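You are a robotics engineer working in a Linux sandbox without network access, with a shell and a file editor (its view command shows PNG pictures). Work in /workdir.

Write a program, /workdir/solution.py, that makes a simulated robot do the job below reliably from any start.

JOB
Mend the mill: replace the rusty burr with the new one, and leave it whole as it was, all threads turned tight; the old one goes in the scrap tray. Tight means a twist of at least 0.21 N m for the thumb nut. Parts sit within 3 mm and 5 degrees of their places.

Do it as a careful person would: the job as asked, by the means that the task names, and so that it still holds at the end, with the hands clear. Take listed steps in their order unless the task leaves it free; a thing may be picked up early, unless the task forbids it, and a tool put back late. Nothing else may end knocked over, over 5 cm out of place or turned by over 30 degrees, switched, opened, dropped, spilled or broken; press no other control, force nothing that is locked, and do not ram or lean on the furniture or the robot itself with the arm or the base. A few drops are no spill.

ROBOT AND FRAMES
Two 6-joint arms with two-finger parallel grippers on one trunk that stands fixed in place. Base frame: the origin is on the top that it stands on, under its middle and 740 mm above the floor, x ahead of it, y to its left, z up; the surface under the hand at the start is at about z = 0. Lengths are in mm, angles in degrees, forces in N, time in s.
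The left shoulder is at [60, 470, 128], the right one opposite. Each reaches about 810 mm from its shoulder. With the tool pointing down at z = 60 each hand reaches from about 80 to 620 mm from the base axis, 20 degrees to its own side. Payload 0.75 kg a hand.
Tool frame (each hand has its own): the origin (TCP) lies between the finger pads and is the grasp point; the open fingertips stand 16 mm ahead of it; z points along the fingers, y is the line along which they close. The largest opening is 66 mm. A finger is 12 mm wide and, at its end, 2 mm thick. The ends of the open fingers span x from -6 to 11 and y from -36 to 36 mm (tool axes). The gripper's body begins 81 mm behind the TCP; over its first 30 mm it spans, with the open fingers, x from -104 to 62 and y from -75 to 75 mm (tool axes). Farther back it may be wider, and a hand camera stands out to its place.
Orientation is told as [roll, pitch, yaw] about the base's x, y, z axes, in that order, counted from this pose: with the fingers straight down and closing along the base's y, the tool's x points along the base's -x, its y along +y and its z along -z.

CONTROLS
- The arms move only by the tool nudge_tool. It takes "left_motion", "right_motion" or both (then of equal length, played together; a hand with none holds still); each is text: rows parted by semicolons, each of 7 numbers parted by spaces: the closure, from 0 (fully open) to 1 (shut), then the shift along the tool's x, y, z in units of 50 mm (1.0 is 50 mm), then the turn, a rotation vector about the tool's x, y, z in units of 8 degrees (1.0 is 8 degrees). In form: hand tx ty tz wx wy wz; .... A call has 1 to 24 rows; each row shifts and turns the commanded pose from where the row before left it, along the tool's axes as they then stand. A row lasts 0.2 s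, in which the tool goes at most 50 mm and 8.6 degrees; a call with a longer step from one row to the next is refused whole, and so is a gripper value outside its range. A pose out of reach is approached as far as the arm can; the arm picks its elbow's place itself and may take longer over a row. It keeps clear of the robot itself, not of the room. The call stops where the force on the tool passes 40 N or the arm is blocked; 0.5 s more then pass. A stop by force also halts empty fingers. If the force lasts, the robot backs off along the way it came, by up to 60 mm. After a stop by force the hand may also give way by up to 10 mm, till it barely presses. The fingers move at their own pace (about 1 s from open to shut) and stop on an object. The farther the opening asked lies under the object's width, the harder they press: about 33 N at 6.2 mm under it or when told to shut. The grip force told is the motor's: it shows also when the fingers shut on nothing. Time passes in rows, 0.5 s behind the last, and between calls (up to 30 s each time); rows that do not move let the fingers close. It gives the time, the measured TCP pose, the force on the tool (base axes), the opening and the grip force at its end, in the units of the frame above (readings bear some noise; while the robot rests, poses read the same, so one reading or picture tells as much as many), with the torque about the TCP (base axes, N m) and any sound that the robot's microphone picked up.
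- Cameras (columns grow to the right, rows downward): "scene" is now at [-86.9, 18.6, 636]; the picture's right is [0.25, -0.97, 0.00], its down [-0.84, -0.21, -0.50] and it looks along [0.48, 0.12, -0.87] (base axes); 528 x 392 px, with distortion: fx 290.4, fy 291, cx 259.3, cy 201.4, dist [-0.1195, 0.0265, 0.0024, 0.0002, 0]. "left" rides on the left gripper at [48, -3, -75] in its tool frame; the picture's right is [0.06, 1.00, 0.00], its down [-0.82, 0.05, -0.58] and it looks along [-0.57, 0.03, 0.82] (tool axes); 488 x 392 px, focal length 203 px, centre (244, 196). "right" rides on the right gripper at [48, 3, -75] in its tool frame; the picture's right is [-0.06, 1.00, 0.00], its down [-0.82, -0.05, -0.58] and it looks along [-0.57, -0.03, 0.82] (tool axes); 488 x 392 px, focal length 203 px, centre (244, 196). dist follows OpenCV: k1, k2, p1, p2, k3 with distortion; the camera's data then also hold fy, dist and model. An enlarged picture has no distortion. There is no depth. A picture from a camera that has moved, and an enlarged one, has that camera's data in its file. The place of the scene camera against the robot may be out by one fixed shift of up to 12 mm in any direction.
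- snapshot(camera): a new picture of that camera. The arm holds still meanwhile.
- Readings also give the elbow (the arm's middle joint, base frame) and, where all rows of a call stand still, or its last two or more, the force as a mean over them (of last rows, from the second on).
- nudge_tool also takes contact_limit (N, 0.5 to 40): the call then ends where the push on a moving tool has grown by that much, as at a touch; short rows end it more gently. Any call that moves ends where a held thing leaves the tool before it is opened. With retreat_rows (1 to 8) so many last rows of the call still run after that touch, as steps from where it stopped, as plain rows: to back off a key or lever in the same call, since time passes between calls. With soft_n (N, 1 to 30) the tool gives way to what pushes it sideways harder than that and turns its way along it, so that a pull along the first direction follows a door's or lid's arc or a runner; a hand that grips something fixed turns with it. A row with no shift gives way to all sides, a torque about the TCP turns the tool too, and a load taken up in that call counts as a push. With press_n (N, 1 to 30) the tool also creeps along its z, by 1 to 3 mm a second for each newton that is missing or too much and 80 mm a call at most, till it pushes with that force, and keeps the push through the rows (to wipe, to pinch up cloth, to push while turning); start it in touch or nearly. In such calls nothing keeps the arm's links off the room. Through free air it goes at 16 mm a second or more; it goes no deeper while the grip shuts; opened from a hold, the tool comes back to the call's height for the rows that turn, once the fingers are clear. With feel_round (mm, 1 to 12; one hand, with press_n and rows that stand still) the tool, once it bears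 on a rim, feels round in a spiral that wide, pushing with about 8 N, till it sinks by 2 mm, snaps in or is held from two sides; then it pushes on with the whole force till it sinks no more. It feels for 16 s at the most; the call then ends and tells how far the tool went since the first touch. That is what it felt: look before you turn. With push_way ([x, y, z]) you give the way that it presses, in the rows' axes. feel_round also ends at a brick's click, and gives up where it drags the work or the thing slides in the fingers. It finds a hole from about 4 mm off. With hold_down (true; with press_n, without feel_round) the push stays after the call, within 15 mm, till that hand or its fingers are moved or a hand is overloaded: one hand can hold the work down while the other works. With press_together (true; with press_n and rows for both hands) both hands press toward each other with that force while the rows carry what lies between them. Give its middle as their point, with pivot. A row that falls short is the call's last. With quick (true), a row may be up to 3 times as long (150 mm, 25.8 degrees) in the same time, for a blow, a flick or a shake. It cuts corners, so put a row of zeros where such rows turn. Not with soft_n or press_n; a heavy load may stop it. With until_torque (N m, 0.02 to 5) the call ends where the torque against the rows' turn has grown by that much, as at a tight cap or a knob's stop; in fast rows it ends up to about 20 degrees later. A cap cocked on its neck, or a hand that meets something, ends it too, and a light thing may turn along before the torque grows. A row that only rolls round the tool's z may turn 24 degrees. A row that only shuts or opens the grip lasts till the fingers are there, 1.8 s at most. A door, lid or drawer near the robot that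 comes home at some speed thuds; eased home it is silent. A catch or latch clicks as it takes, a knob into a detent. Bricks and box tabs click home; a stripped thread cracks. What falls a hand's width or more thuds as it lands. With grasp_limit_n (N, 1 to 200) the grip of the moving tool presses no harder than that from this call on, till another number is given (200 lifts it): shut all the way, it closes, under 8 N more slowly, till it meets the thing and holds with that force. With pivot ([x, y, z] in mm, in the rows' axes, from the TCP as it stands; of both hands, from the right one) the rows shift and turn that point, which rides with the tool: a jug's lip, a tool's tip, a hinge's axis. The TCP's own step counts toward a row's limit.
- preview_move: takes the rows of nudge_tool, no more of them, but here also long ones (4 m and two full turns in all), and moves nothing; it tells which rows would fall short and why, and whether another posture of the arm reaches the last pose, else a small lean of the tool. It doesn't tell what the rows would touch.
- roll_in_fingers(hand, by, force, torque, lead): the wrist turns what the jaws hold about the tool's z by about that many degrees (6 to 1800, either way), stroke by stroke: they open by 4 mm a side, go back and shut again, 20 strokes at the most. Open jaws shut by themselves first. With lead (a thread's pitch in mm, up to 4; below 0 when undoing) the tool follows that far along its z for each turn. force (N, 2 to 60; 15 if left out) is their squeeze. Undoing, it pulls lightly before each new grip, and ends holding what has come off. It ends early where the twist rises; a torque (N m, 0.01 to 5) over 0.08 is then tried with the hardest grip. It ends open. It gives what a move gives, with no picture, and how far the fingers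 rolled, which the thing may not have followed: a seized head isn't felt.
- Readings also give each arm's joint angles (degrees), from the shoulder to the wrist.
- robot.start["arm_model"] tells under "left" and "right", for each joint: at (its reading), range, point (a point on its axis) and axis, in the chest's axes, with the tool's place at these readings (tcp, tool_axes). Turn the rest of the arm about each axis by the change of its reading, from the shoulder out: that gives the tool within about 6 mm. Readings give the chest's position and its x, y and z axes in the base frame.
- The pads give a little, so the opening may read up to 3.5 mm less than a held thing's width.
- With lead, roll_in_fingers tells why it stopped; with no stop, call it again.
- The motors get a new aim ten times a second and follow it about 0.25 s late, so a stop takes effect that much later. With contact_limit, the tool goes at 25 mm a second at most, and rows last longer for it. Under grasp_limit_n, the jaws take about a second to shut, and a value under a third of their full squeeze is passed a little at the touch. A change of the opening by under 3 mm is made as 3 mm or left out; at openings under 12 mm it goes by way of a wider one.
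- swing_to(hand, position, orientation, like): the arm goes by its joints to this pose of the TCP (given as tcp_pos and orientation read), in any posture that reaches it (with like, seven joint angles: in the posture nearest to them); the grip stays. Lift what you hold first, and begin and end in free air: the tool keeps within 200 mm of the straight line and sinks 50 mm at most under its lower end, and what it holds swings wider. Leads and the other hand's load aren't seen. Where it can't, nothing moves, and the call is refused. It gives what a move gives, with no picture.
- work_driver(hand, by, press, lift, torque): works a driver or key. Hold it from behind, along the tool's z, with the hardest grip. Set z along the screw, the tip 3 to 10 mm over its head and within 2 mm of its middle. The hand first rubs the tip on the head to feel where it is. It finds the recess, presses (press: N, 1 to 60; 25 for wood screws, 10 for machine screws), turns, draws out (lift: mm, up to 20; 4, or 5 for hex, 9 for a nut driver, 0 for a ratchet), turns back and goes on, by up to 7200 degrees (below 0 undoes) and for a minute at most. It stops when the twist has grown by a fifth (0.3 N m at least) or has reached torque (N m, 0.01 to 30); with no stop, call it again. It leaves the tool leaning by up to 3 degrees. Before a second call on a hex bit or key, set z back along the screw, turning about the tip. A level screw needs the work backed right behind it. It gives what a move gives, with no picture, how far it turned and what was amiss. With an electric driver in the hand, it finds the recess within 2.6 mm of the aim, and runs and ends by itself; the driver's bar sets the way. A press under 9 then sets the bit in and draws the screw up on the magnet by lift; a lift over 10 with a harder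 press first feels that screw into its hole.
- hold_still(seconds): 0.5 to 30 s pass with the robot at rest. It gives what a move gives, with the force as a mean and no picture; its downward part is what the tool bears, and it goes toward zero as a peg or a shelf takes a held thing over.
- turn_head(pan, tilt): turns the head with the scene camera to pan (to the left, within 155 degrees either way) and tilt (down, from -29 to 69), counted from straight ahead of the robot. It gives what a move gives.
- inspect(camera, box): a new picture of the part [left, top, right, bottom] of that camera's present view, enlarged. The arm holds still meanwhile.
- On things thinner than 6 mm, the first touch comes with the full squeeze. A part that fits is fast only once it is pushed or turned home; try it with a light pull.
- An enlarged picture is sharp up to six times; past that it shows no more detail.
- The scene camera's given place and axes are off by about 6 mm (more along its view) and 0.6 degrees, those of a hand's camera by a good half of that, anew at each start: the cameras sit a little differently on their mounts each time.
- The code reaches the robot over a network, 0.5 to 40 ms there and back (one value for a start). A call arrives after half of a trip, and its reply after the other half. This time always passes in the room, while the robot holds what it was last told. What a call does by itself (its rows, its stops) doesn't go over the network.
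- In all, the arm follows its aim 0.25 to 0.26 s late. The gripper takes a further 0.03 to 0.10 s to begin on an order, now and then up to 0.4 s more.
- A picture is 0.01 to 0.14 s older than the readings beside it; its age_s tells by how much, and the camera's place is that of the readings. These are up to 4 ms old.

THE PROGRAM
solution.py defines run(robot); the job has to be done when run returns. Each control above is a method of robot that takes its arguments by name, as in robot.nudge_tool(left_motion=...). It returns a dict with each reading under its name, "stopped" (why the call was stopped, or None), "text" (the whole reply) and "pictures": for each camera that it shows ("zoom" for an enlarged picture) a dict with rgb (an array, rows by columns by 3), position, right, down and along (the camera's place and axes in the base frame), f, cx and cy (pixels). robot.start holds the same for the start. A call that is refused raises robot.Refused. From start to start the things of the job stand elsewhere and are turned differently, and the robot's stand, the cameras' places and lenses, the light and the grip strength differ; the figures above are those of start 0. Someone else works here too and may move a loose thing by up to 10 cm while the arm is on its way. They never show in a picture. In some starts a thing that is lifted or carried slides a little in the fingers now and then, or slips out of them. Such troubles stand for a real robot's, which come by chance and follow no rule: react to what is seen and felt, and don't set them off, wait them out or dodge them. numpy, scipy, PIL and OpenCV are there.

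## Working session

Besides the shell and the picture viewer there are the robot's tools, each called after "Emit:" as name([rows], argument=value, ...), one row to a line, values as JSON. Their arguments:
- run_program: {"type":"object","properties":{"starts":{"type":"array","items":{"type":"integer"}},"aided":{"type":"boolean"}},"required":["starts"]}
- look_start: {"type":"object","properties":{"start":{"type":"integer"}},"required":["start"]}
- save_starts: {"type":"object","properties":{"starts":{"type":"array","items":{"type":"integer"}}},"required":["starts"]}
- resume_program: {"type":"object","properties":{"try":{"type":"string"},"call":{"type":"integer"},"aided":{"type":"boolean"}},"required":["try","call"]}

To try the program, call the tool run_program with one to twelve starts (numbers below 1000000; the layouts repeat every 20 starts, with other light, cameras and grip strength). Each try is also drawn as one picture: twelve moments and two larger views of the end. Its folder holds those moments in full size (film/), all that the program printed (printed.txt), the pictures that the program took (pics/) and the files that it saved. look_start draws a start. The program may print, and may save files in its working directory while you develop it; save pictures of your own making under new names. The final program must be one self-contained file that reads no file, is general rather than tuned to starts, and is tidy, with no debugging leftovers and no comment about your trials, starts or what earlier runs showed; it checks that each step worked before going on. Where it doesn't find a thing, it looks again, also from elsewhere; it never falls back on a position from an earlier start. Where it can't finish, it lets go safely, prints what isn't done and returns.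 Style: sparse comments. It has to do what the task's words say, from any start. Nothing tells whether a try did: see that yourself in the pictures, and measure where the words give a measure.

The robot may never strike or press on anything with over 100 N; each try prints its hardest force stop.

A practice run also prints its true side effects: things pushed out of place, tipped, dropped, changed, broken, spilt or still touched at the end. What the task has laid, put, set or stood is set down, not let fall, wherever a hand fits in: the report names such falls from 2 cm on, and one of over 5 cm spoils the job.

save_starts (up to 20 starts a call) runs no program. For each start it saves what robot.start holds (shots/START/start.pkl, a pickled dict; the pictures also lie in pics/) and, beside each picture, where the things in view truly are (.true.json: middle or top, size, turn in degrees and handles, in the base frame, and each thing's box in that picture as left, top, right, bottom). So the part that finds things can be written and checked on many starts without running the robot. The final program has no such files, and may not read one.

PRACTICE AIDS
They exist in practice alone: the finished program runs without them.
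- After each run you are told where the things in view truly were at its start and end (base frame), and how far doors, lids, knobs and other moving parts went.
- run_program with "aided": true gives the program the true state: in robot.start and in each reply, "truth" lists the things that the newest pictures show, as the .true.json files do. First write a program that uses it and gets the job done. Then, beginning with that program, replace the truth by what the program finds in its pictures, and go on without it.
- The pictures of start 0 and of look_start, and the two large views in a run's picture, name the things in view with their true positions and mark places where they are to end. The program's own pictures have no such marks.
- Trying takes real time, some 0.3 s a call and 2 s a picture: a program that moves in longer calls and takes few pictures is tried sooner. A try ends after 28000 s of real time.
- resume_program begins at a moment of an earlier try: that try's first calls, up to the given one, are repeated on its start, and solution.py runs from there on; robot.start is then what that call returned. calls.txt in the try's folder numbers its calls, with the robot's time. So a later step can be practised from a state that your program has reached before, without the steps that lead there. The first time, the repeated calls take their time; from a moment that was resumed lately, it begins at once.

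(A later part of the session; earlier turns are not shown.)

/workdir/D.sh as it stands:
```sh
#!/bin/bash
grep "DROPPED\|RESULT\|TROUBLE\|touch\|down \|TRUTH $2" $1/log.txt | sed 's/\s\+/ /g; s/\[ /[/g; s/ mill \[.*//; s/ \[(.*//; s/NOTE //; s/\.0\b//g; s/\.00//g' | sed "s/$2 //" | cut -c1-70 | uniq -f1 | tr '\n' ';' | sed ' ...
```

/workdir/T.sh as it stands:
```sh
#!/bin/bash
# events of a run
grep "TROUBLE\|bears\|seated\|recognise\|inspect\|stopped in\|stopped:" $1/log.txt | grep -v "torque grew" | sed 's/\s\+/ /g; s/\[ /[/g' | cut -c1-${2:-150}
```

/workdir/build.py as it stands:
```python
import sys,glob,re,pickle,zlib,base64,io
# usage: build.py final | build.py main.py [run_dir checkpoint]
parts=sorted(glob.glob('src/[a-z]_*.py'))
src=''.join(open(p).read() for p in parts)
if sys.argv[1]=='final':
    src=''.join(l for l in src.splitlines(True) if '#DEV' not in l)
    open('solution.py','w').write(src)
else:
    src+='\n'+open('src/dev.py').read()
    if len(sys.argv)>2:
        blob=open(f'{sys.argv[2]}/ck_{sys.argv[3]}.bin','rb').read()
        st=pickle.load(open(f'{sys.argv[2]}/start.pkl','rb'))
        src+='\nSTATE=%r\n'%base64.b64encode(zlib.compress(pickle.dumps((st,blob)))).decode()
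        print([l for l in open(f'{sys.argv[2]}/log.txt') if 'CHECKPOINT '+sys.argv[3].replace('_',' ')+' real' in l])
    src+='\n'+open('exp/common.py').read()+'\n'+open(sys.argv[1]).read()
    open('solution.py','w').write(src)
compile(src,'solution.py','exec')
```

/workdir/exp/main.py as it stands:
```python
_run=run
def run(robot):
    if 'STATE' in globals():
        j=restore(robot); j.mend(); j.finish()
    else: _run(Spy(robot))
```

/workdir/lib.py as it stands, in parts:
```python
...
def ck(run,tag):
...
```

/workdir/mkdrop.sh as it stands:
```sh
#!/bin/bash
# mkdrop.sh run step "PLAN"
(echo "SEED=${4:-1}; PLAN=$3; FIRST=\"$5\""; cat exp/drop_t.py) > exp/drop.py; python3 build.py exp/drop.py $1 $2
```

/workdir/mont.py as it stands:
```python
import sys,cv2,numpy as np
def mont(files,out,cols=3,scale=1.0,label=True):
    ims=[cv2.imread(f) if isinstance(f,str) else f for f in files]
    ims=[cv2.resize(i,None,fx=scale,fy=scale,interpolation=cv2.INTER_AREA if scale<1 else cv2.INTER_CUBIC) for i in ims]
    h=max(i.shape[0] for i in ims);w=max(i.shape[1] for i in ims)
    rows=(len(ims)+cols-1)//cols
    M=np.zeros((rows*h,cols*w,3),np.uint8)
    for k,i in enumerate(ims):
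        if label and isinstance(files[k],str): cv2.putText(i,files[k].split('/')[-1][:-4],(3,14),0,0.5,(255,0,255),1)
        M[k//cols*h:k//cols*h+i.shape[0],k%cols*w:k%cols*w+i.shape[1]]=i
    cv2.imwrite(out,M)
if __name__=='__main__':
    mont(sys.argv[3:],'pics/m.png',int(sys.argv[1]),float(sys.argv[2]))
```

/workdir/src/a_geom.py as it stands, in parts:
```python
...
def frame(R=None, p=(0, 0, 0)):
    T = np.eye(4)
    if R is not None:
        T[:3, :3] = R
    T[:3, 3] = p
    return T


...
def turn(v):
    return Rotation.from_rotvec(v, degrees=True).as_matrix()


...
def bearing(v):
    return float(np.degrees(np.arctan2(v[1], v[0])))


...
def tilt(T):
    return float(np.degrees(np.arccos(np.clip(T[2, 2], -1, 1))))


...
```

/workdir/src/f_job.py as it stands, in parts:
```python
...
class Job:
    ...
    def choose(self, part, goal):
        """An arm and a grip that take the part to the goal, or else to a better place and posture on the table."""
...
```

```bash
cd /workdir && ./mkdrop.sh runs/039_start24 step83 "[('thumb nut',5,220),('thumb nut',20,220),('thumb nut',40,200),('thumb nut',60,200),('thumb nut',10,200),('thumb nut',30,150)]" 4 ""
```

```text
['[83] CHECKPOINT step83 real 180\n']
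```

Emit:
resume_program(try="039_start24", call=83, aided=true)

```text
start 24: the program ran to its end; ended at 1042 s after 665 calls; force stops 0; side effects: none; picture: runs/055_start24/film.png
truly, at the start (base frame, mm): coffee mill middle [208.0, -21.0, 99.0], turned -67.0 degrees; new burr middle [292.0, 152.0, 23.0], turned 14.0 degrees; ring burr middle [208.0, -21.0, 110.0], turned -67.0 degrees; bean hopper middle [208.0, -21.0, 145.0], turned -67.0 degrees; mill crank middle [224.0, -59.0, 196.0], turned -67.0 degrees; thumb nut middle [208.0, -21.0, 196.0], turned -67.0 degrees; rusty burr middle [208.0, -21.0, 111.0], turned -67.0 degrees; mill scrap top [340.0, -211.0, 4.0], turned -71.0 degrees; scrap tray middle [340.0, -211.0, 12.0], turned -71.0 degrees; coffee mill leaflet middle [556.0, -159.0, 133.0], turned -96.0 degrees; spare part board middle [295.0, 170.0, 5.0], turned -90.0 degrees
truly, at the end (base frame, mm): coffee mill middle [207.0, -21.0, 99.0], turned -67.0 degrees; new burr middle [292.0, 152.0, 23.0], turned 14.0 degrees; ring burr middle [208.0, -21.0, 110.0], turned -67.0 degrees; bean hopper middle [208.0, -21.0, 145.0], turned -67.0 degrees; mill crank middle [224.0, -60.0, 193.0], turned -66.0 degrees; thumb nut middle [461.0, -366.0, 10.0], turned -40.0 degrees; rusty burr middle [207.0, -21.0, 111.0], turned -67.0 degrees; mill scrap top [340.0, -211.0, 4.0], turned -71.0 degrees; small yellow t-shirt middle [348.0, -610.0, 30.0], its own corners (two of the hem, then the upper outer ends) [[269.0, -615.0, 1.0], [341.0, -607.0, 1.0], [398.0, -709.0, 1.0], [293.0, -534.0, 1.0]], the middle of its top edge [432.0, -634.0, 5.0], 21% lying open; scrap tray middle [340.0, -211.0, 12.0], turned -71.0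 degrees; spare part board middle [295.0, 170.0, 5.0], turned -90.0 degrees
the thumb nut needs another grip
the thumb nut is not where it was
the thumb nut was not found
the thumb nut is not where it was
the thumb nut is not where it was
the thumb nut was not found
the thumb nut was not found
Not done: the new burr is not in its place; the ring burr is not in its place; the hopper is not in its place; the crank is not in its place; the thumb nut is not in its place; the thumb nut is not tight; the rusty burr is not seen in the scrap tray
```

```bash
cd /workdir && ./D.sh $(ls -d runs/* | tail -1) "thumb nut" 600
```

```text
[89] DROPPED 4.72 220;[95] TRUTH [-12, -81, 8] -27 180;[101] TROUBLE Awkward the needs another grip thumb nut;[101] TRUTH [-12, -81, 8] -27 180;[110] TRUTH [-12, -80, 8] -27 180;[111] touch-hold 26.50 90;[124] down [179.64 -231.13 12.36] 89.14;[126] TRUTH [188, -234, 13] 91 90;[141] TRUTH [188, -233, 13] 90 90;[142] touch-hold 26.50 14;[154] down [172.61 -227.75 1.6 ] 13.68;[156] TRUTH [171, -230, 8] 51 0;[165] touch-hold 26.50 0;[165] RESULT ok 9
DROPPED 20.38 220;[273] TRUTH [461, -366, 10] -40 14;[279] TROUBLE Awkward the is not where it was thumb nut;[279] TRUTH [461, -366, 10] -40 14;[378] TROUBLE Trouble the was not found None;[378] TRUTH [461, -366, 10] -40 14;[468] TROUBLE Awkward the is not where it was thumb nut;[468] TRUTH [461, -366, 10] -40 14;[547] TROUBLE Awkward the is not where it was thumb nut;[547] TRUTH [461, -366, 10] -40 14;[646] TROUBLE Trouble the was not found None;[646] TRUTH [461, -366, 10] -40 14;[745] TROUBLE Trouble the was not found None;[745] TRUTH [461, -366, 10] -40 14;
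```

```bash
cd /workdir; R=runs/055_start24; grep "recognise\|locate" $R/log.txt | sed 's/\s\+/ /g; s/\[ /[/g; s/ \[(.*//; s/thumb nut //; s/NOTE //' | grep "\[4[0-9][0-9]\.[0-9]* -3" | cut -c1-70 | head -14
```

```text
[178] 28 recognise 0.27 [460.78 -362.99 2.89] 15.37
[184] 32 recognise 0.16 [456.32 -365.17 5.15] 16.03
[189] 35 recognise 0.25 [468.5 -364.76 2.88] 13.64
[199] 41 recognise 0.29 [477.9 -371.49 3.48] 12.68
[204] 44 recognise 0.26 [461.63 -362.6 3.27] 15.13
[288] 91 recognise 0.26 [461.62 -362.66 3.28] 14.93
[291] 92 recognise 0.15 [456.52 -365.24 4.91] 16.06
[298] 97 recognise 0.27 [466.49 -363.11 5.35] 16.36
[308] 103 recognise 0.30 [475.81 -369.98 5.73] 14.35
[386] 149 recognise 0.22 [461.77 -362.58 3.3 ] 14.42
[389] 150 recognise 0.19 [458.13 -366.98 2.65] 15.19
[406] 161 recognise 0.28 [475.5 -369.75 5.87] 14.34
[411] 164 recognise 0.25 [461.84 -362.84 2.91] 14.72
[477] 204 recognise 0.25 [462.03 -362.98 2.9 ] 14.55
```

```bash
cd /workdir && R=runs/055_start24; grep "recognise\|locate" $R/log.txt | sed 's/\s\+/ /g; s/\[ /[/g; s/ \[(.*//; s/thumb nut //; s/NOTE //' | awk '$4>0.54 || $3=="locate"' | sed -n '14,24p' | cut -c1-70 | tr '\n' ';'; python3 mont.py 3 0.7 $R/n028_0*.jpg $R/n044_0*.jpg $R/n026_0*.jpg; python3 - <<'EOF'
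from lib import *
import lib
j=ck('runs/055_start24','step273'); n=j.nut; print([(t.name,t.T[:3,3].round(),round(bearing(t.T[:3,0]))) for t in j.fixed[3:]])
n.T=frame(turn([0,0,0]),[461,-363,1]); n.on=None
try: a,g,b=j.choose(n,None); print(a.hand,n.lean,n.width,180-tilt(g),b)
except Trouble as t: print(t)
EOF
```

```text
[279] 85 locate 0.32 [268.97 -521.02 16.78] 89.77;[279] 86 locate 0.28 [288.89 -528.07 16.91] 91.01;[353] 129 recognise 0.55 [374.2 -567.32 23.9 ] 151.14;[457] 191 recognise 0.55 [370.3 -566.22 23.67] 149.88;[460] 192 recognise 0.56 [312.15 -500.46 26.18] 155.04;[467] 195 locate 0.12 [332.05 -523.4 18.47] 157.91;[467] 196 locate 0.13 [334.15 -514.37 0.77] 29.38;[468] 198 locate 0.32 [354.65 -556.48 8.09] 22.01;[468] 199 locate 0.27 [347.22 -559.32 28.02] 158.00;[543] 243 recognise 0.59 [365.94 -574.55 6.65] 17.53;[547] 244 locate 0.12 [373.37 -568.52 10.96] 19.68;[('leaflet', array([ 475., -149.,    2.]), -6)]
the thumb nut is out of reach
```

View /workdir/pics/m.png

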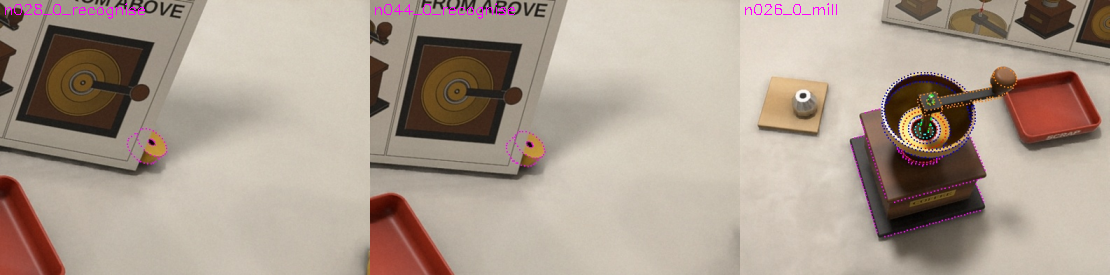

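```bash
cd /workdir && rm -rf src_old6 && cp -r src src_old6 && python3 build.py exp/main.py && df -h /workdir | tail -1 && du -sh runs
```

```text
/dev/vda        252G  7.7G   74G  10% /
6.0G	runs
```

Emit:
run_program(starts=[1019,1022,1502,1503,1507,1509], aided=true)

```text
start 1019: the program ran to its end; ended at 203 s after 127 calls; force stops 0; side effects: none; picture: runs/056_start1019/film.png
truly, at the start (base frame, mm): coffee mill middle [296.0, 18.0, 99.0], turned -102.0 degrees; new burr middle [304.0, 273.0, 20.0], turned -163.0 degrees; ring burr middle [296.0, 18.0, 110.0], turned -102.0 degrees; bean hopper middle [296.0, 18.0, 145.0], turned -102.0 degrees; mill crank middle [287.0, -23.0, 196.0], turned -102.0 degrees; thumb nut middle [296.0, 18.0, 196.0], turned -102.0 degrees; rusty burr middle [296.0, 18.0, 111.0], turned -102.0 degrees; mill scrap top [336.0, -166.0, 4.0], turned -91.0 degrees; scrap tray middle [336.0, -166.0, 12.0], turned -91.0 degrees; spare part board middle [301.0, 213.0, 5.0], turned -71.0 degrees; coffee mill leaflet middle [535.0, -73.0, 133.0], turned -96.0 degrees
truly, at the end (base frame, mm): coffee mill middle [296.0, 18.0, 99.0], turned -102.0 degrees; new burr middle [304.0, 273.0, 20.0], turned -163.0 degrees; ring burr middle [296.0, 18.0, 110.0], turned -102.0 degrees; bean hopper middle [296.0, 18.0, 145.0], turned -102.0 degrees; mill crank middle [287.0, -24.0, 193.0], turned -102.0 degrees; thumb nut middle [80.0, 110.0, 8.0], turned -167.0 degrees; rusty burr middle [296.0, 18.0, 111.0], turned -102.0 degrees; mill scrap top [336.0, -166.0, 4.0], turned -91.0 degrees; small yellow t-shirt middle [348.0, -561.0, 32.0], its own corners (two of the hem, then the upper outer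 ends) [[269.0, -565.0, 1.0], [341.0, -557.0, 1.0], [397.0, -659.0, 1.0], [293.0, -484.0, 1.0]], the middle of its top edge [432.0, -583.0, 5.0], 21% lying open; spare part board middle [301.0, 213.0, 5.0], turned -71.0 degrees; scrap tray middle [336.0, -166.0, 12.0], turned -91.0 degrees
a pose is out of reach
a pose is out of reach
a pose is out of reach
Not done: the new burr is not in its place; the ring burr is not in its place; the hopper is not in its place; the crank is not in its place; the thumb nut is not in its place; the thumb nut is not tight; the rusty burr is not seen in the scrap tray

start 1022: the program ran to its end; ended at 961 s after 641 calls; force stops 0; side effects: none; picture: runs/056_start1022/film.png
truly, at the start (base frame, mm): coffee mill middle [195.0, -5.0, 99.0], turned -64.0 degrees; new burr middle [351.0, 196.0, 20.0], turned -45.0 degrees; ring burr middle [195.0, -5.0, 110.0], turned -64.0 degrees; bean hopper middle [195.0, -5.0, 145.0], turned -64.0 degrees; mill crank middle [214.0, -43.0, 196.0], turned -64.0 degrees; thumb nut middle [195.0, -5.0, 196.0], turned -64.0 degrees; rusty burr middle [195.0, -5.0, 111.0], turned -64.0 degrees; mill scrap top [315.0, -190.0, 4.0], turned -90.0 degrees; scrap tray middle [315.0, -190.0, 12.0], turned -90.0 degrees; spare part board middle [294.0, 220.0, 5.0], turned -90.0 degrees; coffee mill leaflet middle [577.0, 3.0, 133.0], turned -102.0 degrees
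truly, at the end (base frame, mm): coffee mill middle [196.0, -5.0, 99.0], turned -64.0 degrees; new burr middle [196.0, -5.0, 111.0], turned -101.0 degrees; ring burr middle [195.0, -6.0, 110.0], turned -62.0 degrees; bean hopper middle [195.0, -7.0, 145.0], turned -58.0 degrees; mill crank middle [214.0, -43.0, 196.0], turned -65.0 degrees; thumb nut middle [196.0, -5.0, 196.0], turned 149.0 degrees; rusty burr middle [317.0, -188.0, 18.0], turned -142.0 degrees; mill scrap top [315.0, -190.0, 4.0], turned -90.0 degrees; small yellow t-shirt middle [348.0, -561.0, 32.0], its own corners (two of the hem, then the upper outer ends) [[269.0, -565.0, 1.0], [341.0, -557.0, 1.0], [397.0, -659.0, 1.0], [293.0, -484.0, 1.0]], the middle of its top edge [432.0, -583.0, 5.0], 21% lying open; spare part board middle [294.0, 220.0, 5.0], turned -90.0 degrees; scrap tray middle [315.0, -190.0, 12.0], turned -90.0 degrees
The mill is mended.

start 1502: the program ran to its end; ended at 777 s after 468 calls; force stops 0; side effects: mill hopper is still touched; picture: runs/056_start1502/film.png
truly, at the start (base frame, mm): coffee mill middle [195.0, -5.0, 99.0], turned -64.0 degrees; new burr middle [351.0, 196.0, 20.0], turned -45.0 degrees; ring burr middle [195.0, -5.0, 110.0], turned -64.0 degrees; bean hopper middle [195.0, -5.0, 145.0], turned -64.0 degrees; mill crank middle [214.0, -43.0, 196.0], turned -64.0 degrees; thumb nut middle [195.0, -5.0, 196.0], turned -64.0 degrees; rusty burr middle [195.0, -5.0, 111.0], turned -64.0 degrees; mill scrap top [315.0, -190.0, 4.0], turned -90.0 degrees; scrap tray middle [315.0, -190.0, 12.0], turned -90.0 degrees; spare part board middle [294.0, 220.0, 5.0], turned -90.0 degrees; coffee mill leaflet middle [577.0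, 3.0, 133.0], turned -102.0 degrees
truly, at the end (base frame, mm): coffee mill middle [178.0, 15.0, 99.0], turned -73.0 degrees; new burr middle [178.0, 15.0, 111.0], turned -117.0 degrees; ring burr middle [179.0, 16.0, 110.0], turned -74.0 degrees; bean hopper middle [392.0, -315.0, 67.0], turned -4.0 degrees; mill crank middle [36.0, -202.0, 18.0], turned 100.0 degrees; thumb nut middle [126.0, -190.0, 8.0], turned -87.0 degrees; rusty burr middle [314.0, -189.0, 18.0], turned -144.0 degrees; mill scrap top [316.0, -189.0, 4.0], turned -90.0 degrees; small yellow t-shirt middle [348.0, -561.0, 32.0], its own corners (two of the hem, then the upper outer ends) [[269.0, -565.0, 1.0], [341.0, -557.0, 1.0], [397.0, -659.0, 1.0], [293.0, -484.0, 1.0]], the middle of its top edge [432.0, -583.0, 5.0], 21% lying open; scrap tray middle [316.0, -189.0, 12.0], turned -90.0 degrees; spare part board middle [294.0, 221.0, 5.0], turned -90.0 degrees; coffee mill leaflet middle [577.0, 3.0, 133.0], turned -102.0 degrees
stopped in row 10 (right hand): the held thing left the tool; the commanded pose is now the measured one
the hopper has shifted in the fingers
the right arm did not get there
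the right arm did not get there
the right arm did not get there
the right arm did not get there
the right arm did not get there
Not done: the hopper is not in its place; the crank is not in its place; the thumb nut is not in its place; the thumb nut is not tight

start 1503: the program ran to its end; ended at 784 s after 579 calls; force stops 0; side effects: none; picture: runs/056_start1503/film.png
truly, at the start (base frame, mm): coffee mill middle [317.0, 96.0, 99.0], turned -74.0 degrees; new burr middle [256.0, 286.0, 23.0], turned -53.0 degrees; ring burr middle [317.0, 96.0, 110.0], turned -74.0 degrees; bean hopper middle [317.0, 96.0, 145.0], turned -74.0 degrees; mill crank middle [328.0, 55.0, 196.0], turned -74.0 degrees; thumb nut middle [317.0, 96.0, 196.0], turned -74.0 degrees; rusty burr middle [317.0, 96.0, 111.0], turned -74.0 degrees; mill scrap top [326.0, -88.0, 4.0], turned -94.0 degrees; small yellow t-shirt middle [348.0, -461.0, 32.0], its own corners (two of the hem, then the upper outer ends) [[269.0, -465.0, 1.0], [341.0, -457.0, 1.0], [397.0, -559.0, 1.0], [293.0, -384.0, 1.0]], the middle of its top edge [432.0, -484.0, 5.0], 21% lying open; spare part board middle [295.0, 320.0, 5.0], turned -90.0 degrees; coffee mill leaflet middle [595.0, 24.0, 133.0], turned -83.0 degrees; scrap tray middle [326.0, -88.0, 12.0], turned -94.0 degrees
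truly, at the end (base frame, mm): coffee mill middle [317.0, 96.0, 99.0], turned -74.0 degrees; new burr middle [317.0, 96.0, 111.0], turned -55.0 degrees; ring burr middle [318.0, 95.0, 110.0], turned -74.0 degrees; bean hopper middle [319.0, 96.0, 145.0], turned -74.0 degrees; mill crank middle [327.0, 55.0, 196.0], turned -76.0 degrees; thumb nut middle [317.0, 96.0, 196.0], turned 130.0 degrees; rusty burr middle [326.0, -87.0, 18.0], turned -46.0 degrees; mill scrap top [326.0, -88.0, 4.0], turned -94.0 degrees; small yellow t-shirt middle [348.0, -461.0, 32.0], its own corners (two of the hem, then the upper outer ends) [[269.0, -465.0, 1.0], [341.0, -457.0, 1.0], [397.0, -559.0, 1.0], [293.0, -384.0, 1.0]], the middle of its top edge [432.0, -484.0, 5.0], 21% lying open; spare part board middle [295.0, 320.0, 5.0], turned -90.0 degrees
The mill is mended.

start 1507: the program ran to its end; ended at 954 s after 623 calls; force stops 0; side effects: none; picture: runs/056_start1507/film.png
truly, at the start (base frame, mm): coffee mill middle [304.0, -29.0, 99.0], turned -83.0 degrees; new burr middle [264.0, 202.0, 20.0], turned -50.0 degrees; ring burr middle [304.0, -29.0, 110.0], turned -83.0 degrees; bean hopper middle [304.0, -29.0, 145.0], turned -83.0 degrees; mill crank middle [309.0, -71.0, 196.0], turned -83.0 degrees; thumb nut middle [304.0, -29.0, 196.0], turned -83.0 degrees; rusty burr middle [304.0, -29.0, 111.0], turned -83.0 degrees; mill scrap top [315.0, -190.0, 4.0], turned -90.0 degrees; scrap tray middle [315.0, -190.0, 12.0], turned -90.0 degrees; coffee mill leaflet middle [537.0, -29.0, 133.0], turned -96.0 degrees; spare part board middle [325.0, 210.0, 5.0], turned -104.0 degrees
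truly, at the end (base frame, mm): coffee mill middle [305.0, -30.0, 99.0], turned -85.0 degrees; new burr middle [306.0, -30.0, 111.0], turned 79.0 degrees; ring burr middle [305.0, -31.0, 110.0], turned -83.0 degrees; bean hopper middle [305.0, -31.0, 145.0], turned -97.0 degrees; mill crank middle [308.0, -72.0, 196.0], turned -86.0 degrees; thumb nut middle [305.0, -30.0, 196.0], turned 109.0 degrees; rusty burr middle [315.0, -189.0, 18.0], turned -144.0 degrees; mill scrap top [315.0, -190.0, 4.0], turned -90.0 degrees; small yellow t-shirt middle [348.0, -561.0, 32.0], its own corners (two of the hem, then the upper outer ends) [[269.0, -565.0, 1.0], [341.0, -557.0, 1.0], [397.0, -659.0, 1.0], [293.0, -484.0, 1.0]], the middle of its top edge [432.0, -584.0, 5.0], 21% lying open; spare part board middle [325.0, 210.0, 5.0], turned -104.0 degrees; scrap tray middle [315.0, -190.0, 12.0], turned -90.0 degrees
the new burr needs another grip
the crank is not where it was
The mill is mended.

start 1509: the program ran to its end; ended at 813 s after 552 calls; force stops 0; side effects: none; picture: runs/056_start1509/film.png
truly, at the start (base frame, mm): coffee mill middle [303.0, 64.0, 99.0], turned -69.0 degrees; new burr middle [244.0, 222.0, 14.0], turned -33.0 degrees; ring burr middle [303.0, 64.0, 110.0], turned -69.0 degrees; bean hopper middle [303.0, 64.0, 145.0], turned -69.0 degrees; mill crank middle [318.0, 24.0, 196.0], turned -69.0 degrees; thumb nut middle [303.0, 64.0, 196.0], turned -69.0 degrees; rusty burr middle [303.0, 64.0, 111.0], turned -69.0 degrees; mill scrap top [340.0, -139.0, 4.0], turned -94.0 degrees; scrap tray middle [340.0, -139.0, 12.0], turned -94.0 degrees; spare part board middle [349.0, 251.0, 5.0], turned -120.0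 degrees; coffee mill leaflet middle [550.0, -40.0, 133.0], turned -85.0 degrees
truly, at the end (base frame, mm): coffee mill middle [303.0, 64.0, 99.0], turned -69.0 degrees; new burr middle [303.0, 63.0, 111.0], turned -65.0 degrees; ring burr middle [303.0, 63.0, 110.0], turned -72.0 degrees; bean hopper middle [303.0, 62.0, 145.0], turned -68.0 degrees; mill crank middle [318.0, 24.0, 196.0], turned -70.0 degrees; thumb nut middle [303.0, 64.0, 196.0], turned 37.0 degrees; rusty burr middle [339.0, -137.0, 18.0], turned -94.0 degrees; mill scrap top [340.0, -138.0, 4.0], turned -94.0 degrees; small yellow t-shirt middle [348.0, -511.0, 32.0], its own corners (two of the hem, then the upper outer ends) [[269.0, -515.0, 1.0], [341.0, -507.0, 1.0], [397.0, -609.0, 1.0], [293.0, -434.0, 1.0]], the middle of its top edge [432.0, -534.0, 5.0], 21% lying open; spare part board middle [349.0, 251.0, 5.0], turned -120.0 degrees; scrap tray middle [340.0, -138.0, 12.0], turned -94.0 degrees
The mill is mended.
```

```bash
cd /workdir && R=runs/056_start1019; grep -v "miss \|TRUTH" $R/log.txt | tail -32 | head -22 | sed 's/\s\+/ /g; s/\[ /[/g' | cut -c1-170; echo; ./T.sh runs/056_start1502 130 | tail -32
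```

```text
[102] . l 163.70 [299.95 22.71 243.08] [-0.7 1.2 99.7] F [8.4 -17. 7.3] tw -0.03 w 43.90 0.00
[104] NOTE 26 sight all 0.72 mil 0.77 sha 0.25 hop 0.71 cra 0.64 thu 0.67 [299.77 20.39 0.41] [-0.18 -0. -101.78] thumb nut [-0.3 -0.2 194.4 -0.2 0.2 0. ]
[105] . l 166.10 [299.18 24.11 226.52] [-0.7 1.1 100. ] F [7.7 -16.6 6.1] tw 0.03 w 43.90 0.00
[106] . l 167.60 [300.43 24.15 213.08] [-0.6 1.3 99.5] F [7.1 -15.6 5.4] tw -0.01 w 43.90 0.00
[107] . l 168.80 [300.33 24.25 213.37] [-0.6 1.3 99.5] F [3.7 -6.5 -0.1] tw -0.03 w 26.90 32.50
[108] . l 169.70 [299.93 24.45 216.96] [-0.5 1.5 99.5] F [0. -2. -3.9] tw -0.04 w 26.90 33.20
[109] . l 170.70 [299.95 24.43 222.16] [-0.6 1.6 99.3] F [-4.9 9.8 -4.8] tw 0.03 w 26.90 32.90
[109] CHECKPOINT step109 real 257
[110] . l 176.40 [181.12 75.69 236.56] [-2. 0. 23.9] F [3.3 -10.5 2.6] tw -0.02 w 26.90 33.60
[111] . l 181.80 [87.29 117.59 70.21] [-1.1 -1.6 -38.8] F [-0.3 0.7 2.6] tw 0.02 w 26.90 33.10
[112] . l 182.90 [87.42 118.12 49.98] [-1.1 -1.6 -38.8] F [0.2 0.2 2.2] tw -0.03 w 26.90 32.60
[114] held thumb nut 0.84 [0.01 -0.03 0.03 -0.23 0.53 -0. ] at [3.24 -0.03 18.63]
[115] . l 184.60 [88.12 113.44 28.74] [-1.2 -1.7 -38.7] F [-0.7 -1.5 2.8] tw 0.01 w 26.90 32.80
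[116] . l 185.60 [88.33 113.04 27.4 ] [-1.5 -2. -38.8] F [1.3 -0.5 2. ] tw 0.08 w 26.90 33.20
[117] . l 186.50 [88.02 112.74 24.62] [-1.5 -1.9 -38.8] F [0.1 -0.8 2.4] tw 0.01 w 26.90 33.50
[118] . l 187.50 [88.12 112.64 22.53] [-1.5 -1.9 -38.8] F [0.1 -0.5 3. ] tw 0.01 w 26.90 33.40
[119] . l 188.40 [88.03 112.25 19.94] [-1.5 -1.9 -38.8] F [-0.3 -0.4 2. ] tw 0.03 w 26.90 32.80
[120] . l 189.40 [88.05 112.85 18.23] [-1.5 -2. -38.8] F [0.7 -0.6 9.5] tw 0.01 w 26.90 33.10
[121] . l 190.30 [88.04 112.75 17.93] [-1.6 -2. -38.8] F [0.9 0.4 15.7] tw -0.01 w 26.90 32.50
[121] down thumb nut [85.65 114.55 -0.74] 0.32
[122] . l 192.30 [88.15 112.65 17.92] [-1.6 -2.1 -38.8] F [-0.1 0.4 0.2] tw 0.02 w 43.90 0.10
[123] . l 194.20 [87.59 113.09 62.83] [-1.9 -2.3 -38.7] F [0. -1.1 -5.2] tw 0.02 w 43.90 0.10

[174] NOTE 27 recognise hopper 0.27 [493.95 779.65 75.28] 122.14 [(np.float64(0.14), 46), (np.float64(0.2), 145), (np.float64(0.14
[175] NOTE 28 recognise hopper 0.19 [752.69 873.44 73.8 ] 150.24 [(np.float64(0.19), 150), (np.float64(0.15), 47), (np.float64(0.1
[178] NOTE 29 recognise hopper 0.38 [380.64 -336.3 57.16] 89.63 [(0.38, 90), (0.36, 67), (np.float64(0.25), 150), (np.float64(0.24
[179] NOTE 30 recognise hopper 0.47 [393.79 -340.25 48.41] 85.07 [(0.47, 85), (0.35, 68), (np.float64(0.23), 150), (0.32, 117), (n
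[180] NOTE 31 recognise hopper 0.35 [649.34 -708.53 22.36] 40.27 [(np.float64(0.17), 142), (np.float64(0.35), 40), (np.float64(0.0
[183] NOTE 32 recognise hopper 0.41 [401.94 -343.71 33.08] 62.40 [(0.35, 68), (np.float64(0.36), 118), (0.3, 90), (0.36, 92), (0.3
[184] NOTE 33 recognise hopper 0.37 [384.74 -328.28 50.12] 88.13 [(0.35, 68), (0.37, 88), (np.float64(0.36), 119), (0.35, 92), (0.
[185] NOTE 34 recognise hopper 0.18 [566.02 -726.67 14.26] 21.13 [(np.float64(0.14), 45), (np.float64(0.13), 121), (np.float64(0.1
[188] NOTE 35 recognise hopper 0.26 [510.76 592.51 17.21] 27.57 [(0.23, 27), (0.19, 148), (0.16, 153), (0.22, 145), (0.26, 28), (0
[191] NOTE 36 recognise hopper 0.13 [200.39 0. 93.31] 4.88 [(np.float64(-0.16), 152), (np.float64(-0.17), 150), (np.float64(-0.2),
[192] NOTE 37 recognise hopper 0.34 [600.82 662.03 15.87] 22.77 [(0.34, 23), (np.float64(0.13), 24), (np.float64(0.14), 152), (np.
[193] NOTE 38 recognise hopper 0.14 [728.73 606.1 0.18] 3.73 [(np.float64(0.12), 151), (np.float64(0.09), 151), (np.float64(0.06),
[196] NOTE 39 recognise hopper -0.09 [506.5 64.39 -0.13] 1.06 [(np.float64(-0.21), 156), (np.float64(-0.23), 176), (np.float64(-0.
[199] NOTE 40 recognise hopper 0.27 [507.74 559.62 13.24] 18.94 [(np.float64(0.16), 150), (np.float64(0.21), 19), (np.float64(0.17
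[200] NOTE 41 recognise hopper 0.20 [525.27 677.73 71.96] 148.86 [(np.float64(0.11), 24), (np.float64(0.11), 43), (np.float64(0.2)
[201] NOTE 42 recognise hopper 0.05 [682.24 636.76 2.93] 0.46 [(0.05, 0), (0.0, 180), (0.05, 22), (0.05, 22), (0.05, 22), (0.05, 2
[204] NOTE 43 recognise hopper 0.16 [187.82 -50.14 161.1 ] 151.15 [(np.float64(0.16), 151), (np.float64(-0.16), 67), (np.float64(-
[207] NOTE 44 recognise hopper 0.17 [276.47 187.75 11.92] 19.81 [(np.float64(0.14), 147), (np.float64(0.16), 23), (np.float64(0.11
[210] NOTE 45 recognise hopper 0.28 [383.82 -341.29 34.88] 62.83 [(0.28, 63), (np.float64(0.15), 173), (0.18, 6), (np.float64(0.11
[231] NOTE 52 recognise hopper 0.71 [408.12 -344.84 27.11] 60.42 [(0.71, 60), (0.31, 64), (0.38, 93), (0.28, 66), (0.37, 120), (0.
[350] bears new burr 3.41 0 [-0.26 -0.11] [1.37 -0.59 97.01 -0.37 0.01 -0.24]
[350] seated new burr [1.37 -0.59 97.01 -0.37 0.01 -0.24]
[355] NOTE 62 inspect new burr 0.54 0.53 [1.24 -0.46 97.27 -0.77 -0.99 0. ] True
[396] bears ring burr 3.23 0 [-1.67 1.25] [0.45 1.02 92.89 0.7 0.01 1.44]
[396] seated ring burr [0.45 1.02 92.89 0.7 0.01 1.44]
[401] NOTE 67 inspect ring burr 0.77 0.77 [0.49 0.55 93.57 0.15 -0.32 -0. ] True
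[445] bears hopper 5.83 0 [-0.52 -0.02] [0.38 0.67 185.45 0.68 0.36 -61.52]
[448] bears hopper 7.92 1 [2.5 -1.45] [-5.67 1.12 174.27 1.06 0.44 -60.07]
[457] TROUBLE Stuck the hopper has shifted in the fingers hopper
[461] TROUBLE Trouble the right arm did not get there hopper
[463] TROUBLE Trouble the right arm did not get there hopper
[464] TROUBLE Trouble the right arm did not get there hopper
```

```bash
cd /workdir && R=runs/056_start1502; grep "TROUBLE\|held hop\|down hop\|locate hop\|TRUTH hopper\|touch" $R/log.txt | sed 's/\s\+/ /g; s/\[ /[/g' | cut -c1-120 | head -24; awk -F'[][]' '$2>=432' $R/log.txt | grep -v "miss \|TRUTH" | sed 's/\s\+/ /g; s/\[ /[/g' | cut -c1-135 | head -40; grep -v "miss \|TRUTH" runs/056_start1019/log.txt | tail -9 | cut -c1-150
```

```text
[142] TRUTH hopper [194.0, -7.0, 145.0] -61.00 1 mill [195.0, -5.0, 99.0]
[153] TROUBLE Slip stopped in row 10 (right hand): the held thing left the tool; the commanded pose is now the measured 
[153] TRUTH hopper [413.0, -331.0, 40.0] -116.00 60 mill [195.0, -5.0, 99.0]
[406] NOTE 68 locate hopper 0.80 [407.2 -345.04 25.66] 60.07
[409] TRUTH hopper [413.0, -331.0, 40.0] -119.00 60 mill [195.0, -5.0, 99.0]
[415] held hopper 0.75 [-0.58 1.12 0.14 -1.11 0.16 -0.93] at [-26.94 51.62 44.84]
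[424] down hopper [394.3 -368.22 1.76] 14.15
[426] TRUTH hopper [387.0, -371.0, 26.0] -21.00 0 mill [195.0, -5.0, 99.0]
[429] NOTE 69 locate hopper 0.82 [391.32 -364.42 -0.82] 1.10
[432] TRUTH hopper [387.0, -371.0, 26.0] -21.00 0 mill [195.0, -5.0, 99.0]
[437] held hopper 0.45 [6.39 -5.72 5.2 7.09 4.4 -1.05] at [9.83 44.78 57.45]
[457] held hopper 0.33 [0. 0. 0. 0. 0. 0.] at [9.83 44.78 57.45]
[457] TROUBLE Stuck the hopper has shifted in the fingers hopper
[457] TRUTH hopper [191.0, -1.0, 195.0] 46.00 46 mill [183.0, 20.0, 112.0]
[461] TROUBLE Trouble the right arm did not get there hopper
[461] TRUTH hopper [166.0, 9.0, 205.0] 47.00 39 mill [173.0, 34.0, 110.0]
[463] TROUBLE Trouble the right arm did not get there hopper
[463] TRUTH hopper [400.0, -341.0, 67.0] -6.00 25 mill [178.0, 15.0, 99.0]
[464] TROUBLE Trouble the right arm did not get there hopper
[464] TRUTH hopper [400.0, -341.0, 67.0] -6.00 25 mill [178.0, 15.0, 99.0]
[432] . r 704.90 [385.54 -415.72 50.65] [2.4 1.6 -11.5] F [1.8 0.5 6.1] tw 0.04 w 2.70 32.90
[433] . r 706.70 [384.95 -415.23 80.11] [2.4 1.6 -11.3] F [1.5 -0.6 -5.9] tw 0.00 w 2.30 33.20
[433] CHECKPOINT step433 real 999
[434] . r 712.10 [287.46 -135.75 258.66] [1.5 2.2 43.4] F [-5.3 -6.9 -6.6] tw 0.04 w 2.30 33.20
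[435] . r 714.70 [267.82 -27.23 258.64] [0.8 3.1 65.8] F [-1.2 -19.1 -7.2] tw -0.36 w 2.70 32.40
[437] held hopper 0.45 [6.39 -5.72 5.2 7.09 4.4 -1.05] at [9.83 44.78 57.45]
[437] NOTE 70 sight all 0.75 mil 0.80 sha 0.54 new 0.71 rin 0.72 [198.77 -0.44 2.47] [0.2 0.17 -63.96]
[438] . r 718.50 [254.81 -19.64 258.61] [9.2 -3. 62.7] F [13.4 8. 7. ] tw -0.03 w 3.10 32.90
[439] . r 719.40 [253.3 -20.63 259.84] [9.4 -2.8 63.6] F [2.7 -13.5 -5.4] tw -0.01 w 3.10 33.00
[440] . r 720.40 [252.79 -20.52 261.46] [9.4 -3. 64. ] F [2.7 -15.3 -7.3] tw -0.04 w 3.50 33.60
[441] . r 721.30 [252.73 -19.18 261.51] [9.4 -2.7 64.2] F [1.6 -14.6 -5.6] tw 0.04 w 3.50 33.20
[442] . r 722.70 [247.99 -19.64 254.76] [9.7 -2.5 64.2] F [13.3 7.3 6.4] tw -0.05 w 3.10 33.30
[443] . r 723.80 [247.87 -19.31 250.97] [9.8 -3.5 63.8] F [13.5 5.5 8.9] tw -0.00 w 2.70 33.20
[444] . r 725.20 [248.29 -17.87 240.42] [9.9 -3.1 63.2] F [10.7 1. 8. ] tw 0.12 w 2.70 33.20
[445] . r 726.30 [247.84 -19.5 239.77] [9.9 -3.4 63. ] F [13. 4. 8.4] tw 0.10 w 2.70 33.30
[445] bears hopper 5.83 0 [-0.52 -0.02] [0.38 0.67 185.45 0.68 0.36 -61.52]
[446] . r 731.70 [239.84 -16.75 235.04] [10.2 -2.7 63.8] F [3.6 -9.4 2.4] tw 0.06 w 2.70 32.90
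[447] . r 733.00 [241.47 -16.71 228.09] [10.3 -2.6 63.9] F [8.4 1.1 10.3] tw 0.00 w 3.50 33.30
[448] . r 734.60 [242.14 -18.14 228.58] [10. -3.8 64.3] F [8.6 2.6 9.4] tw -0.02 w 3.10 32.70
[448] bears hopper 7.92 1 [2.5 -1.45] [-5.67 1.12 174.27 1.06 0.44 -60.07]
[449] . r 740.00 [242.43 -17.74 221.37] [9.5 -3.2 64.6] F [5.2 -7. 3.9] tw -0.06 w 4.30 33.40
[450] . r 740.70 [242.43 -17.74 221.36] [9.5 -3.1 64.6] F [4. -7.1 5. ] tw -0.08 w 4.30 33.00
[451] . r 742.30 [242.84 -17.18 215.52] [9.8 -3.1 64.1] F [6.8 -2.3 9.1] tw -0.08 w 5.10 33.10
[452] . r 743.90 [243.14 -16.62 208.29] [9.9 -3. 63.8] F [8.3 -0.9 9.3] tw -0.02 w 6.20 32.80
[453] . r 745.40 [242.85 -17.18 197.25] [9.9 -2.6 63.6] F [8. 1.6 7.7] tw 0.03 w 6.20 33.50
[454] . r 746.80 [242.55 -17.41 193.11] [10.1 -2.5 63.4] F [8.4 -0.5 8.6] tw 0.05 w 7.00 32.50
[455] . r 748.10 [243.26 -17.51 190.25] [9.8 -2.6 63.8] F [8.1 -0.1 8.4] tw -0.04 w 7.40 32.70
[457] held hopper 0.33 [0. 0. 0. 0. 0. 0.] at [9.83 44.78 57.45]
[457] TROUBLE Stuck the hopper has shifted in the fingers hopper
[458] . r 750.40 [236.92 -16.37 198.54] [10.4 -3.2 64.4] F [4.9 -5.7 -0.4] tw -0.12 w 5.90 33.00
[459] . r 751.50 [235.8 -15.65 201.42] [10.5 -3.2 64.6] F [0.7 -14.6 0.2] tw -0.17 w 5.10 32.50
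[460] . r 752.90 [228.99 -13.24 211.32] [10.8 -2.8 65.8] F [-1.2 -14.1 -2.7] tw -0.23 w 3.10 32.90
[461] . r 754.60 [218.74 -10.78 219.63] [10.8 -2.1 67.7] F [-4.3 -15.9 -6.1] tw -0.27 w 2.70 32.90
[461] TROUBLE Trouble the right arm did not get there hopper
[461] CHECKPOINT step461 real 1090
[462] . r 760.10 [403.15 -380.19 267.48] [11.7 -3.6 12.7] F [-6.7 -0.3 -6.5] tw -0.01 w 1.60 32.80
[463] . r 763.20 [409.24 -389.92 85.74] [11.5 -3.6 8.4] F [1.7 0.2 1.3] tw -0.04 w 1.60 33.10
[463] TROUBLE Trouble the right arm did not get there hopper
[463] CHECKPOINT step463 real 1102
[464] . r 768.00 [409.21 -389.93 85.83] [11.7 -3.7 8.2] F [-0.6 0.2 2.4] tw 0.06 w 1.60 33.10
[123] TROUBLE Trouble a pose is out of reach crank
[123] CHECKPOINT step123 real 285
[123] TROUBLE Trouble a pose is out of reach crank
[123] CHECKPOINT step123 real 285
[123] TROUBLE Trouble a pose is out of reach crank
[124]    . l 195.60 [ 87.59 112.89  63.31] [ -2.   -2.4 -39.1] F [ 0.2 -0.2 -4.2] tw 0.03 w 57.90 0.00
[125]    . l 201.00 [286.39 467.52 295.25] [-1.6 -1.   0.7] F [-2.7 -1.  -5.5] tw 0.02 w 57.90 0.00
[126]    . l 202.10 [288.61 470.9  296.17] [-1.6 -0.9  1. ] F [-3.6 -1.1 -5.4] tw -0.01 w 57.90 0.00
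[127]    . r 203.10 [ 290.2 -471.5  294.2] [1.1 0.7 0.2] F [ 0.3  0.4 -0.4] tw -0.04 w 66.00 0.00
```

View /workdir/runs/056_start1502/film.png

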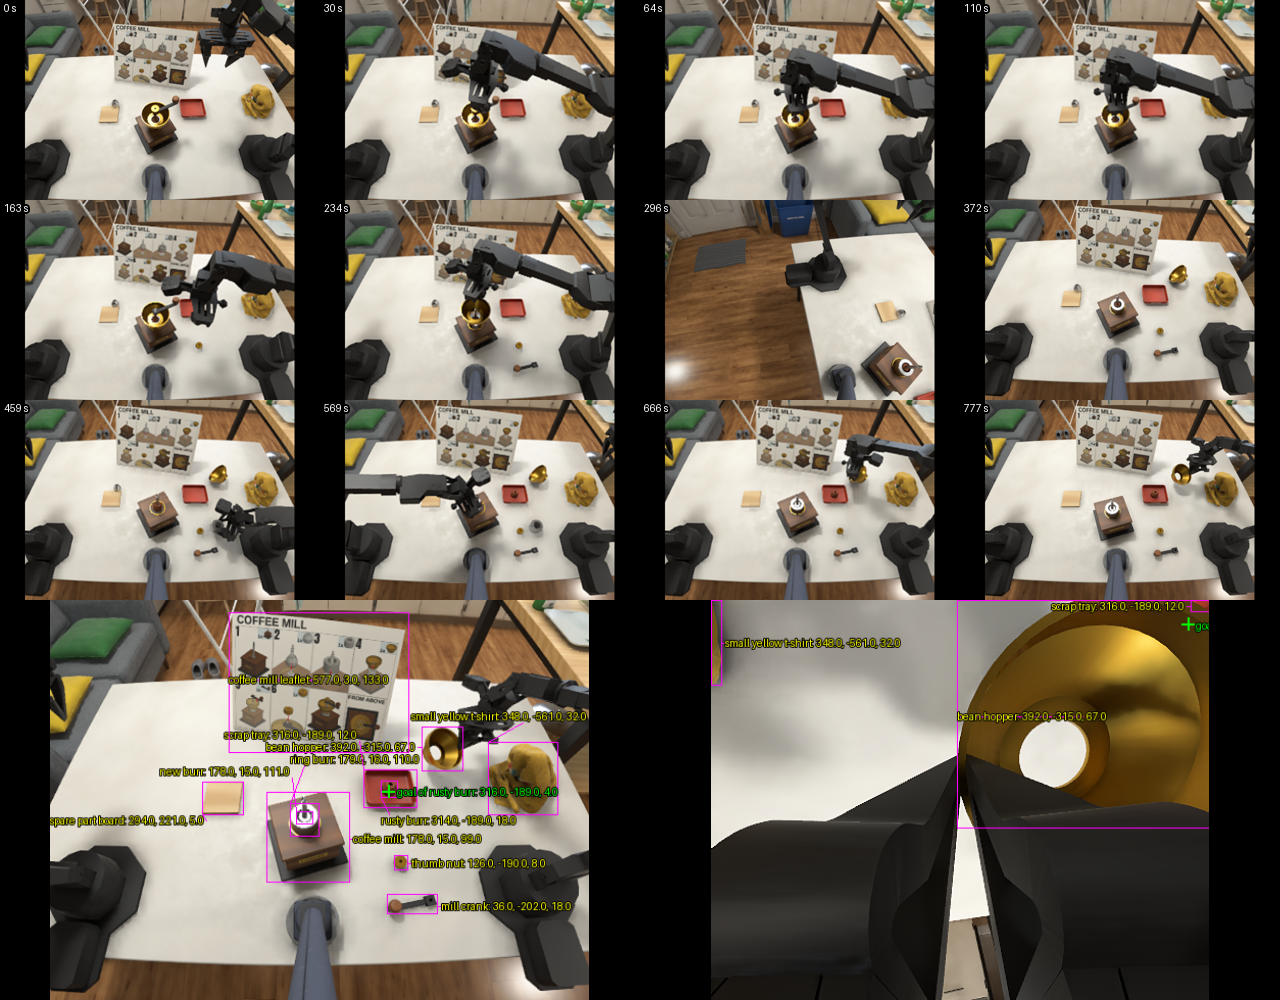

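```bash
cd /workdir && R=runs/056_start1502; awk -F'[][]' '$2>=429' $R/log.txt | grep "miss " | sed 's/\s\+/ /g; s/\[ /[/g' | cut -c1-150 | awk 'NR<=9 || NR>=22'; python3 mont.py 3 0.8 $R/n069_0*.jpg $R/n070_0*.jpg $R/n070_1*.jpg $R/n030_0*.jpg $R/n032_0*.jpg $R/n045_0*.jpg; ls $R/pics | tail -8 | tr '\n' ' '
```

```text
[430] miss [0.09 -0.41 -0.26 0.06 0.04 -0.69] lag [-0.03 -0.09 0.23 0.11 -0.42 0.27 0.07 0.66 0.38 0.09 0.17 0.15] True
[431] miss [0.06 -0.36 -0.35 -0.01 -0.12 -0.27] lag [0.05 -0.13 0.23 0.05 -0.41 -0.13 0.07 0.66 0.38 0.09 0.17 0.14] True
[433] miss [-0.59 0.48 -0.53 -0.12 -0.02 -0.02] lag [0.07 -0.11 0.17 0.07 -0.3 -0.26 0.07 0.66 0.38 0.09 0.17 0.15] True
[435] miss [21.12 -9.28 -5.33 -2.06 -0.88 -0.34] lag [-0.03 -0.09 0.07 0.16 -0.22 -0.41 0.07 0.66 0.38 0.09 0.18 0.14] True
[438] miss [6.79 -1.6 -1.91 0.1 -0.42 -2.29] lag [2. -1.4 1.25 1.94 -1.56 1.95 0.07 0.66 0.38 0.08 0.17 0.14] True
[439] miss [5.28 -2.59 -0.68 -0.03 -0.15 -1.4 ] lag [2.49 -1.2 0.63 2.33 -0.78 0.8 0.07 0.66 0.37 0.09 0.16 0.13] True
[440] miss [4.77 -2.48 0.93 0.13 -0.24 -1.01] lag [2.79 -1.08 0.36 2.45 -0.57 0.46 0.08 0.66 0.38 0.09 0.17 0.14] True
[441] miss [4.71 -1.14 0.99 -0.14 -0.1 -0.84] lag [3. -0.95 0.24 2.53 -0.46 0.31 0.09 0.67 0.39 0.09 0.18 0.15] True
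[442] miss [0.22 -0.87 0.38 -0.19 0.23 0.09] lag [3. -1.1 0.56 2.6 -0.65 0.17 0.09 0.66 0.38 0.09 0.17 0.15] False
[458] miss [-6.3 1.16 4.19 0.71 0.43 0.61] lag [3. -1.1 0.56 2.6 -0.65 0.17 0.09 0.66 0.38 0.09 0.17 0.15] False
[459] miss [-7.42 1.89 3.07 0.74 0.53 0.79] lag [3. -1.1 0.56 2.6 -0.65 0.17 0.09 0.66 0.38 0.09 0.17 0.15] False
[460] miss [-14.22 4.3 0.97 0.48 0.99 1.89] lag [3. -1.1 0.56 2.6 -0.65 0.17 0.09 0.66 0.38 0.09 0.17 0.15] False
[461] miss [-24.48 6.76 -2.72 -0.2 1.29 3.66] lag [3. -1.1 0.56 2.6 -0.65 0.17 0.09 0.66 0.38 0.09 0.17 0.15] False
[463] miss [-4.14 25.22 3.69 1.9 -0.4 1.67] lag [3. -1.1 0.56 2.6 -0.65 0.17 0.09 0.66 0.38 0.09 0.17 0.15] True
[464] miss [-4.17 25.2 3.77 2.11 -0.48 1.49] lag [3. -1.1 0.56 2.6 -0.65 0.17 0.09 0.66 0.38 0.09 0.17 0.15] True
[465] miss [-4.85 25.4 3.96 1.98 -0.36 2.07] lag [3. -1.1 0.56 2.6 -0.65 0.17 0.09 0.66 0.38 0.09 0.17 0.15] True
[466] miss [-6.23 22.88 -0.13 1.69 0.29 1.64] lag [3. -1.1 0.56 2.6 -0.65 0.17 0.09 0.66 0.38 0.09 0.17 0.15] False
[467] miss [-5.46 25.44 2.79 1.98 -0.15 1.88] lag [3. -1.1 0.56 2.6 -0.65 0.17 0.09 0.66 0.38 0.09 0.17 0.15] False
480_right.json 480_right.png 481_zoom.json 481_zoom.png 501_right.json 501_right.png 502_zoom.json 502_zoom.png 
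```

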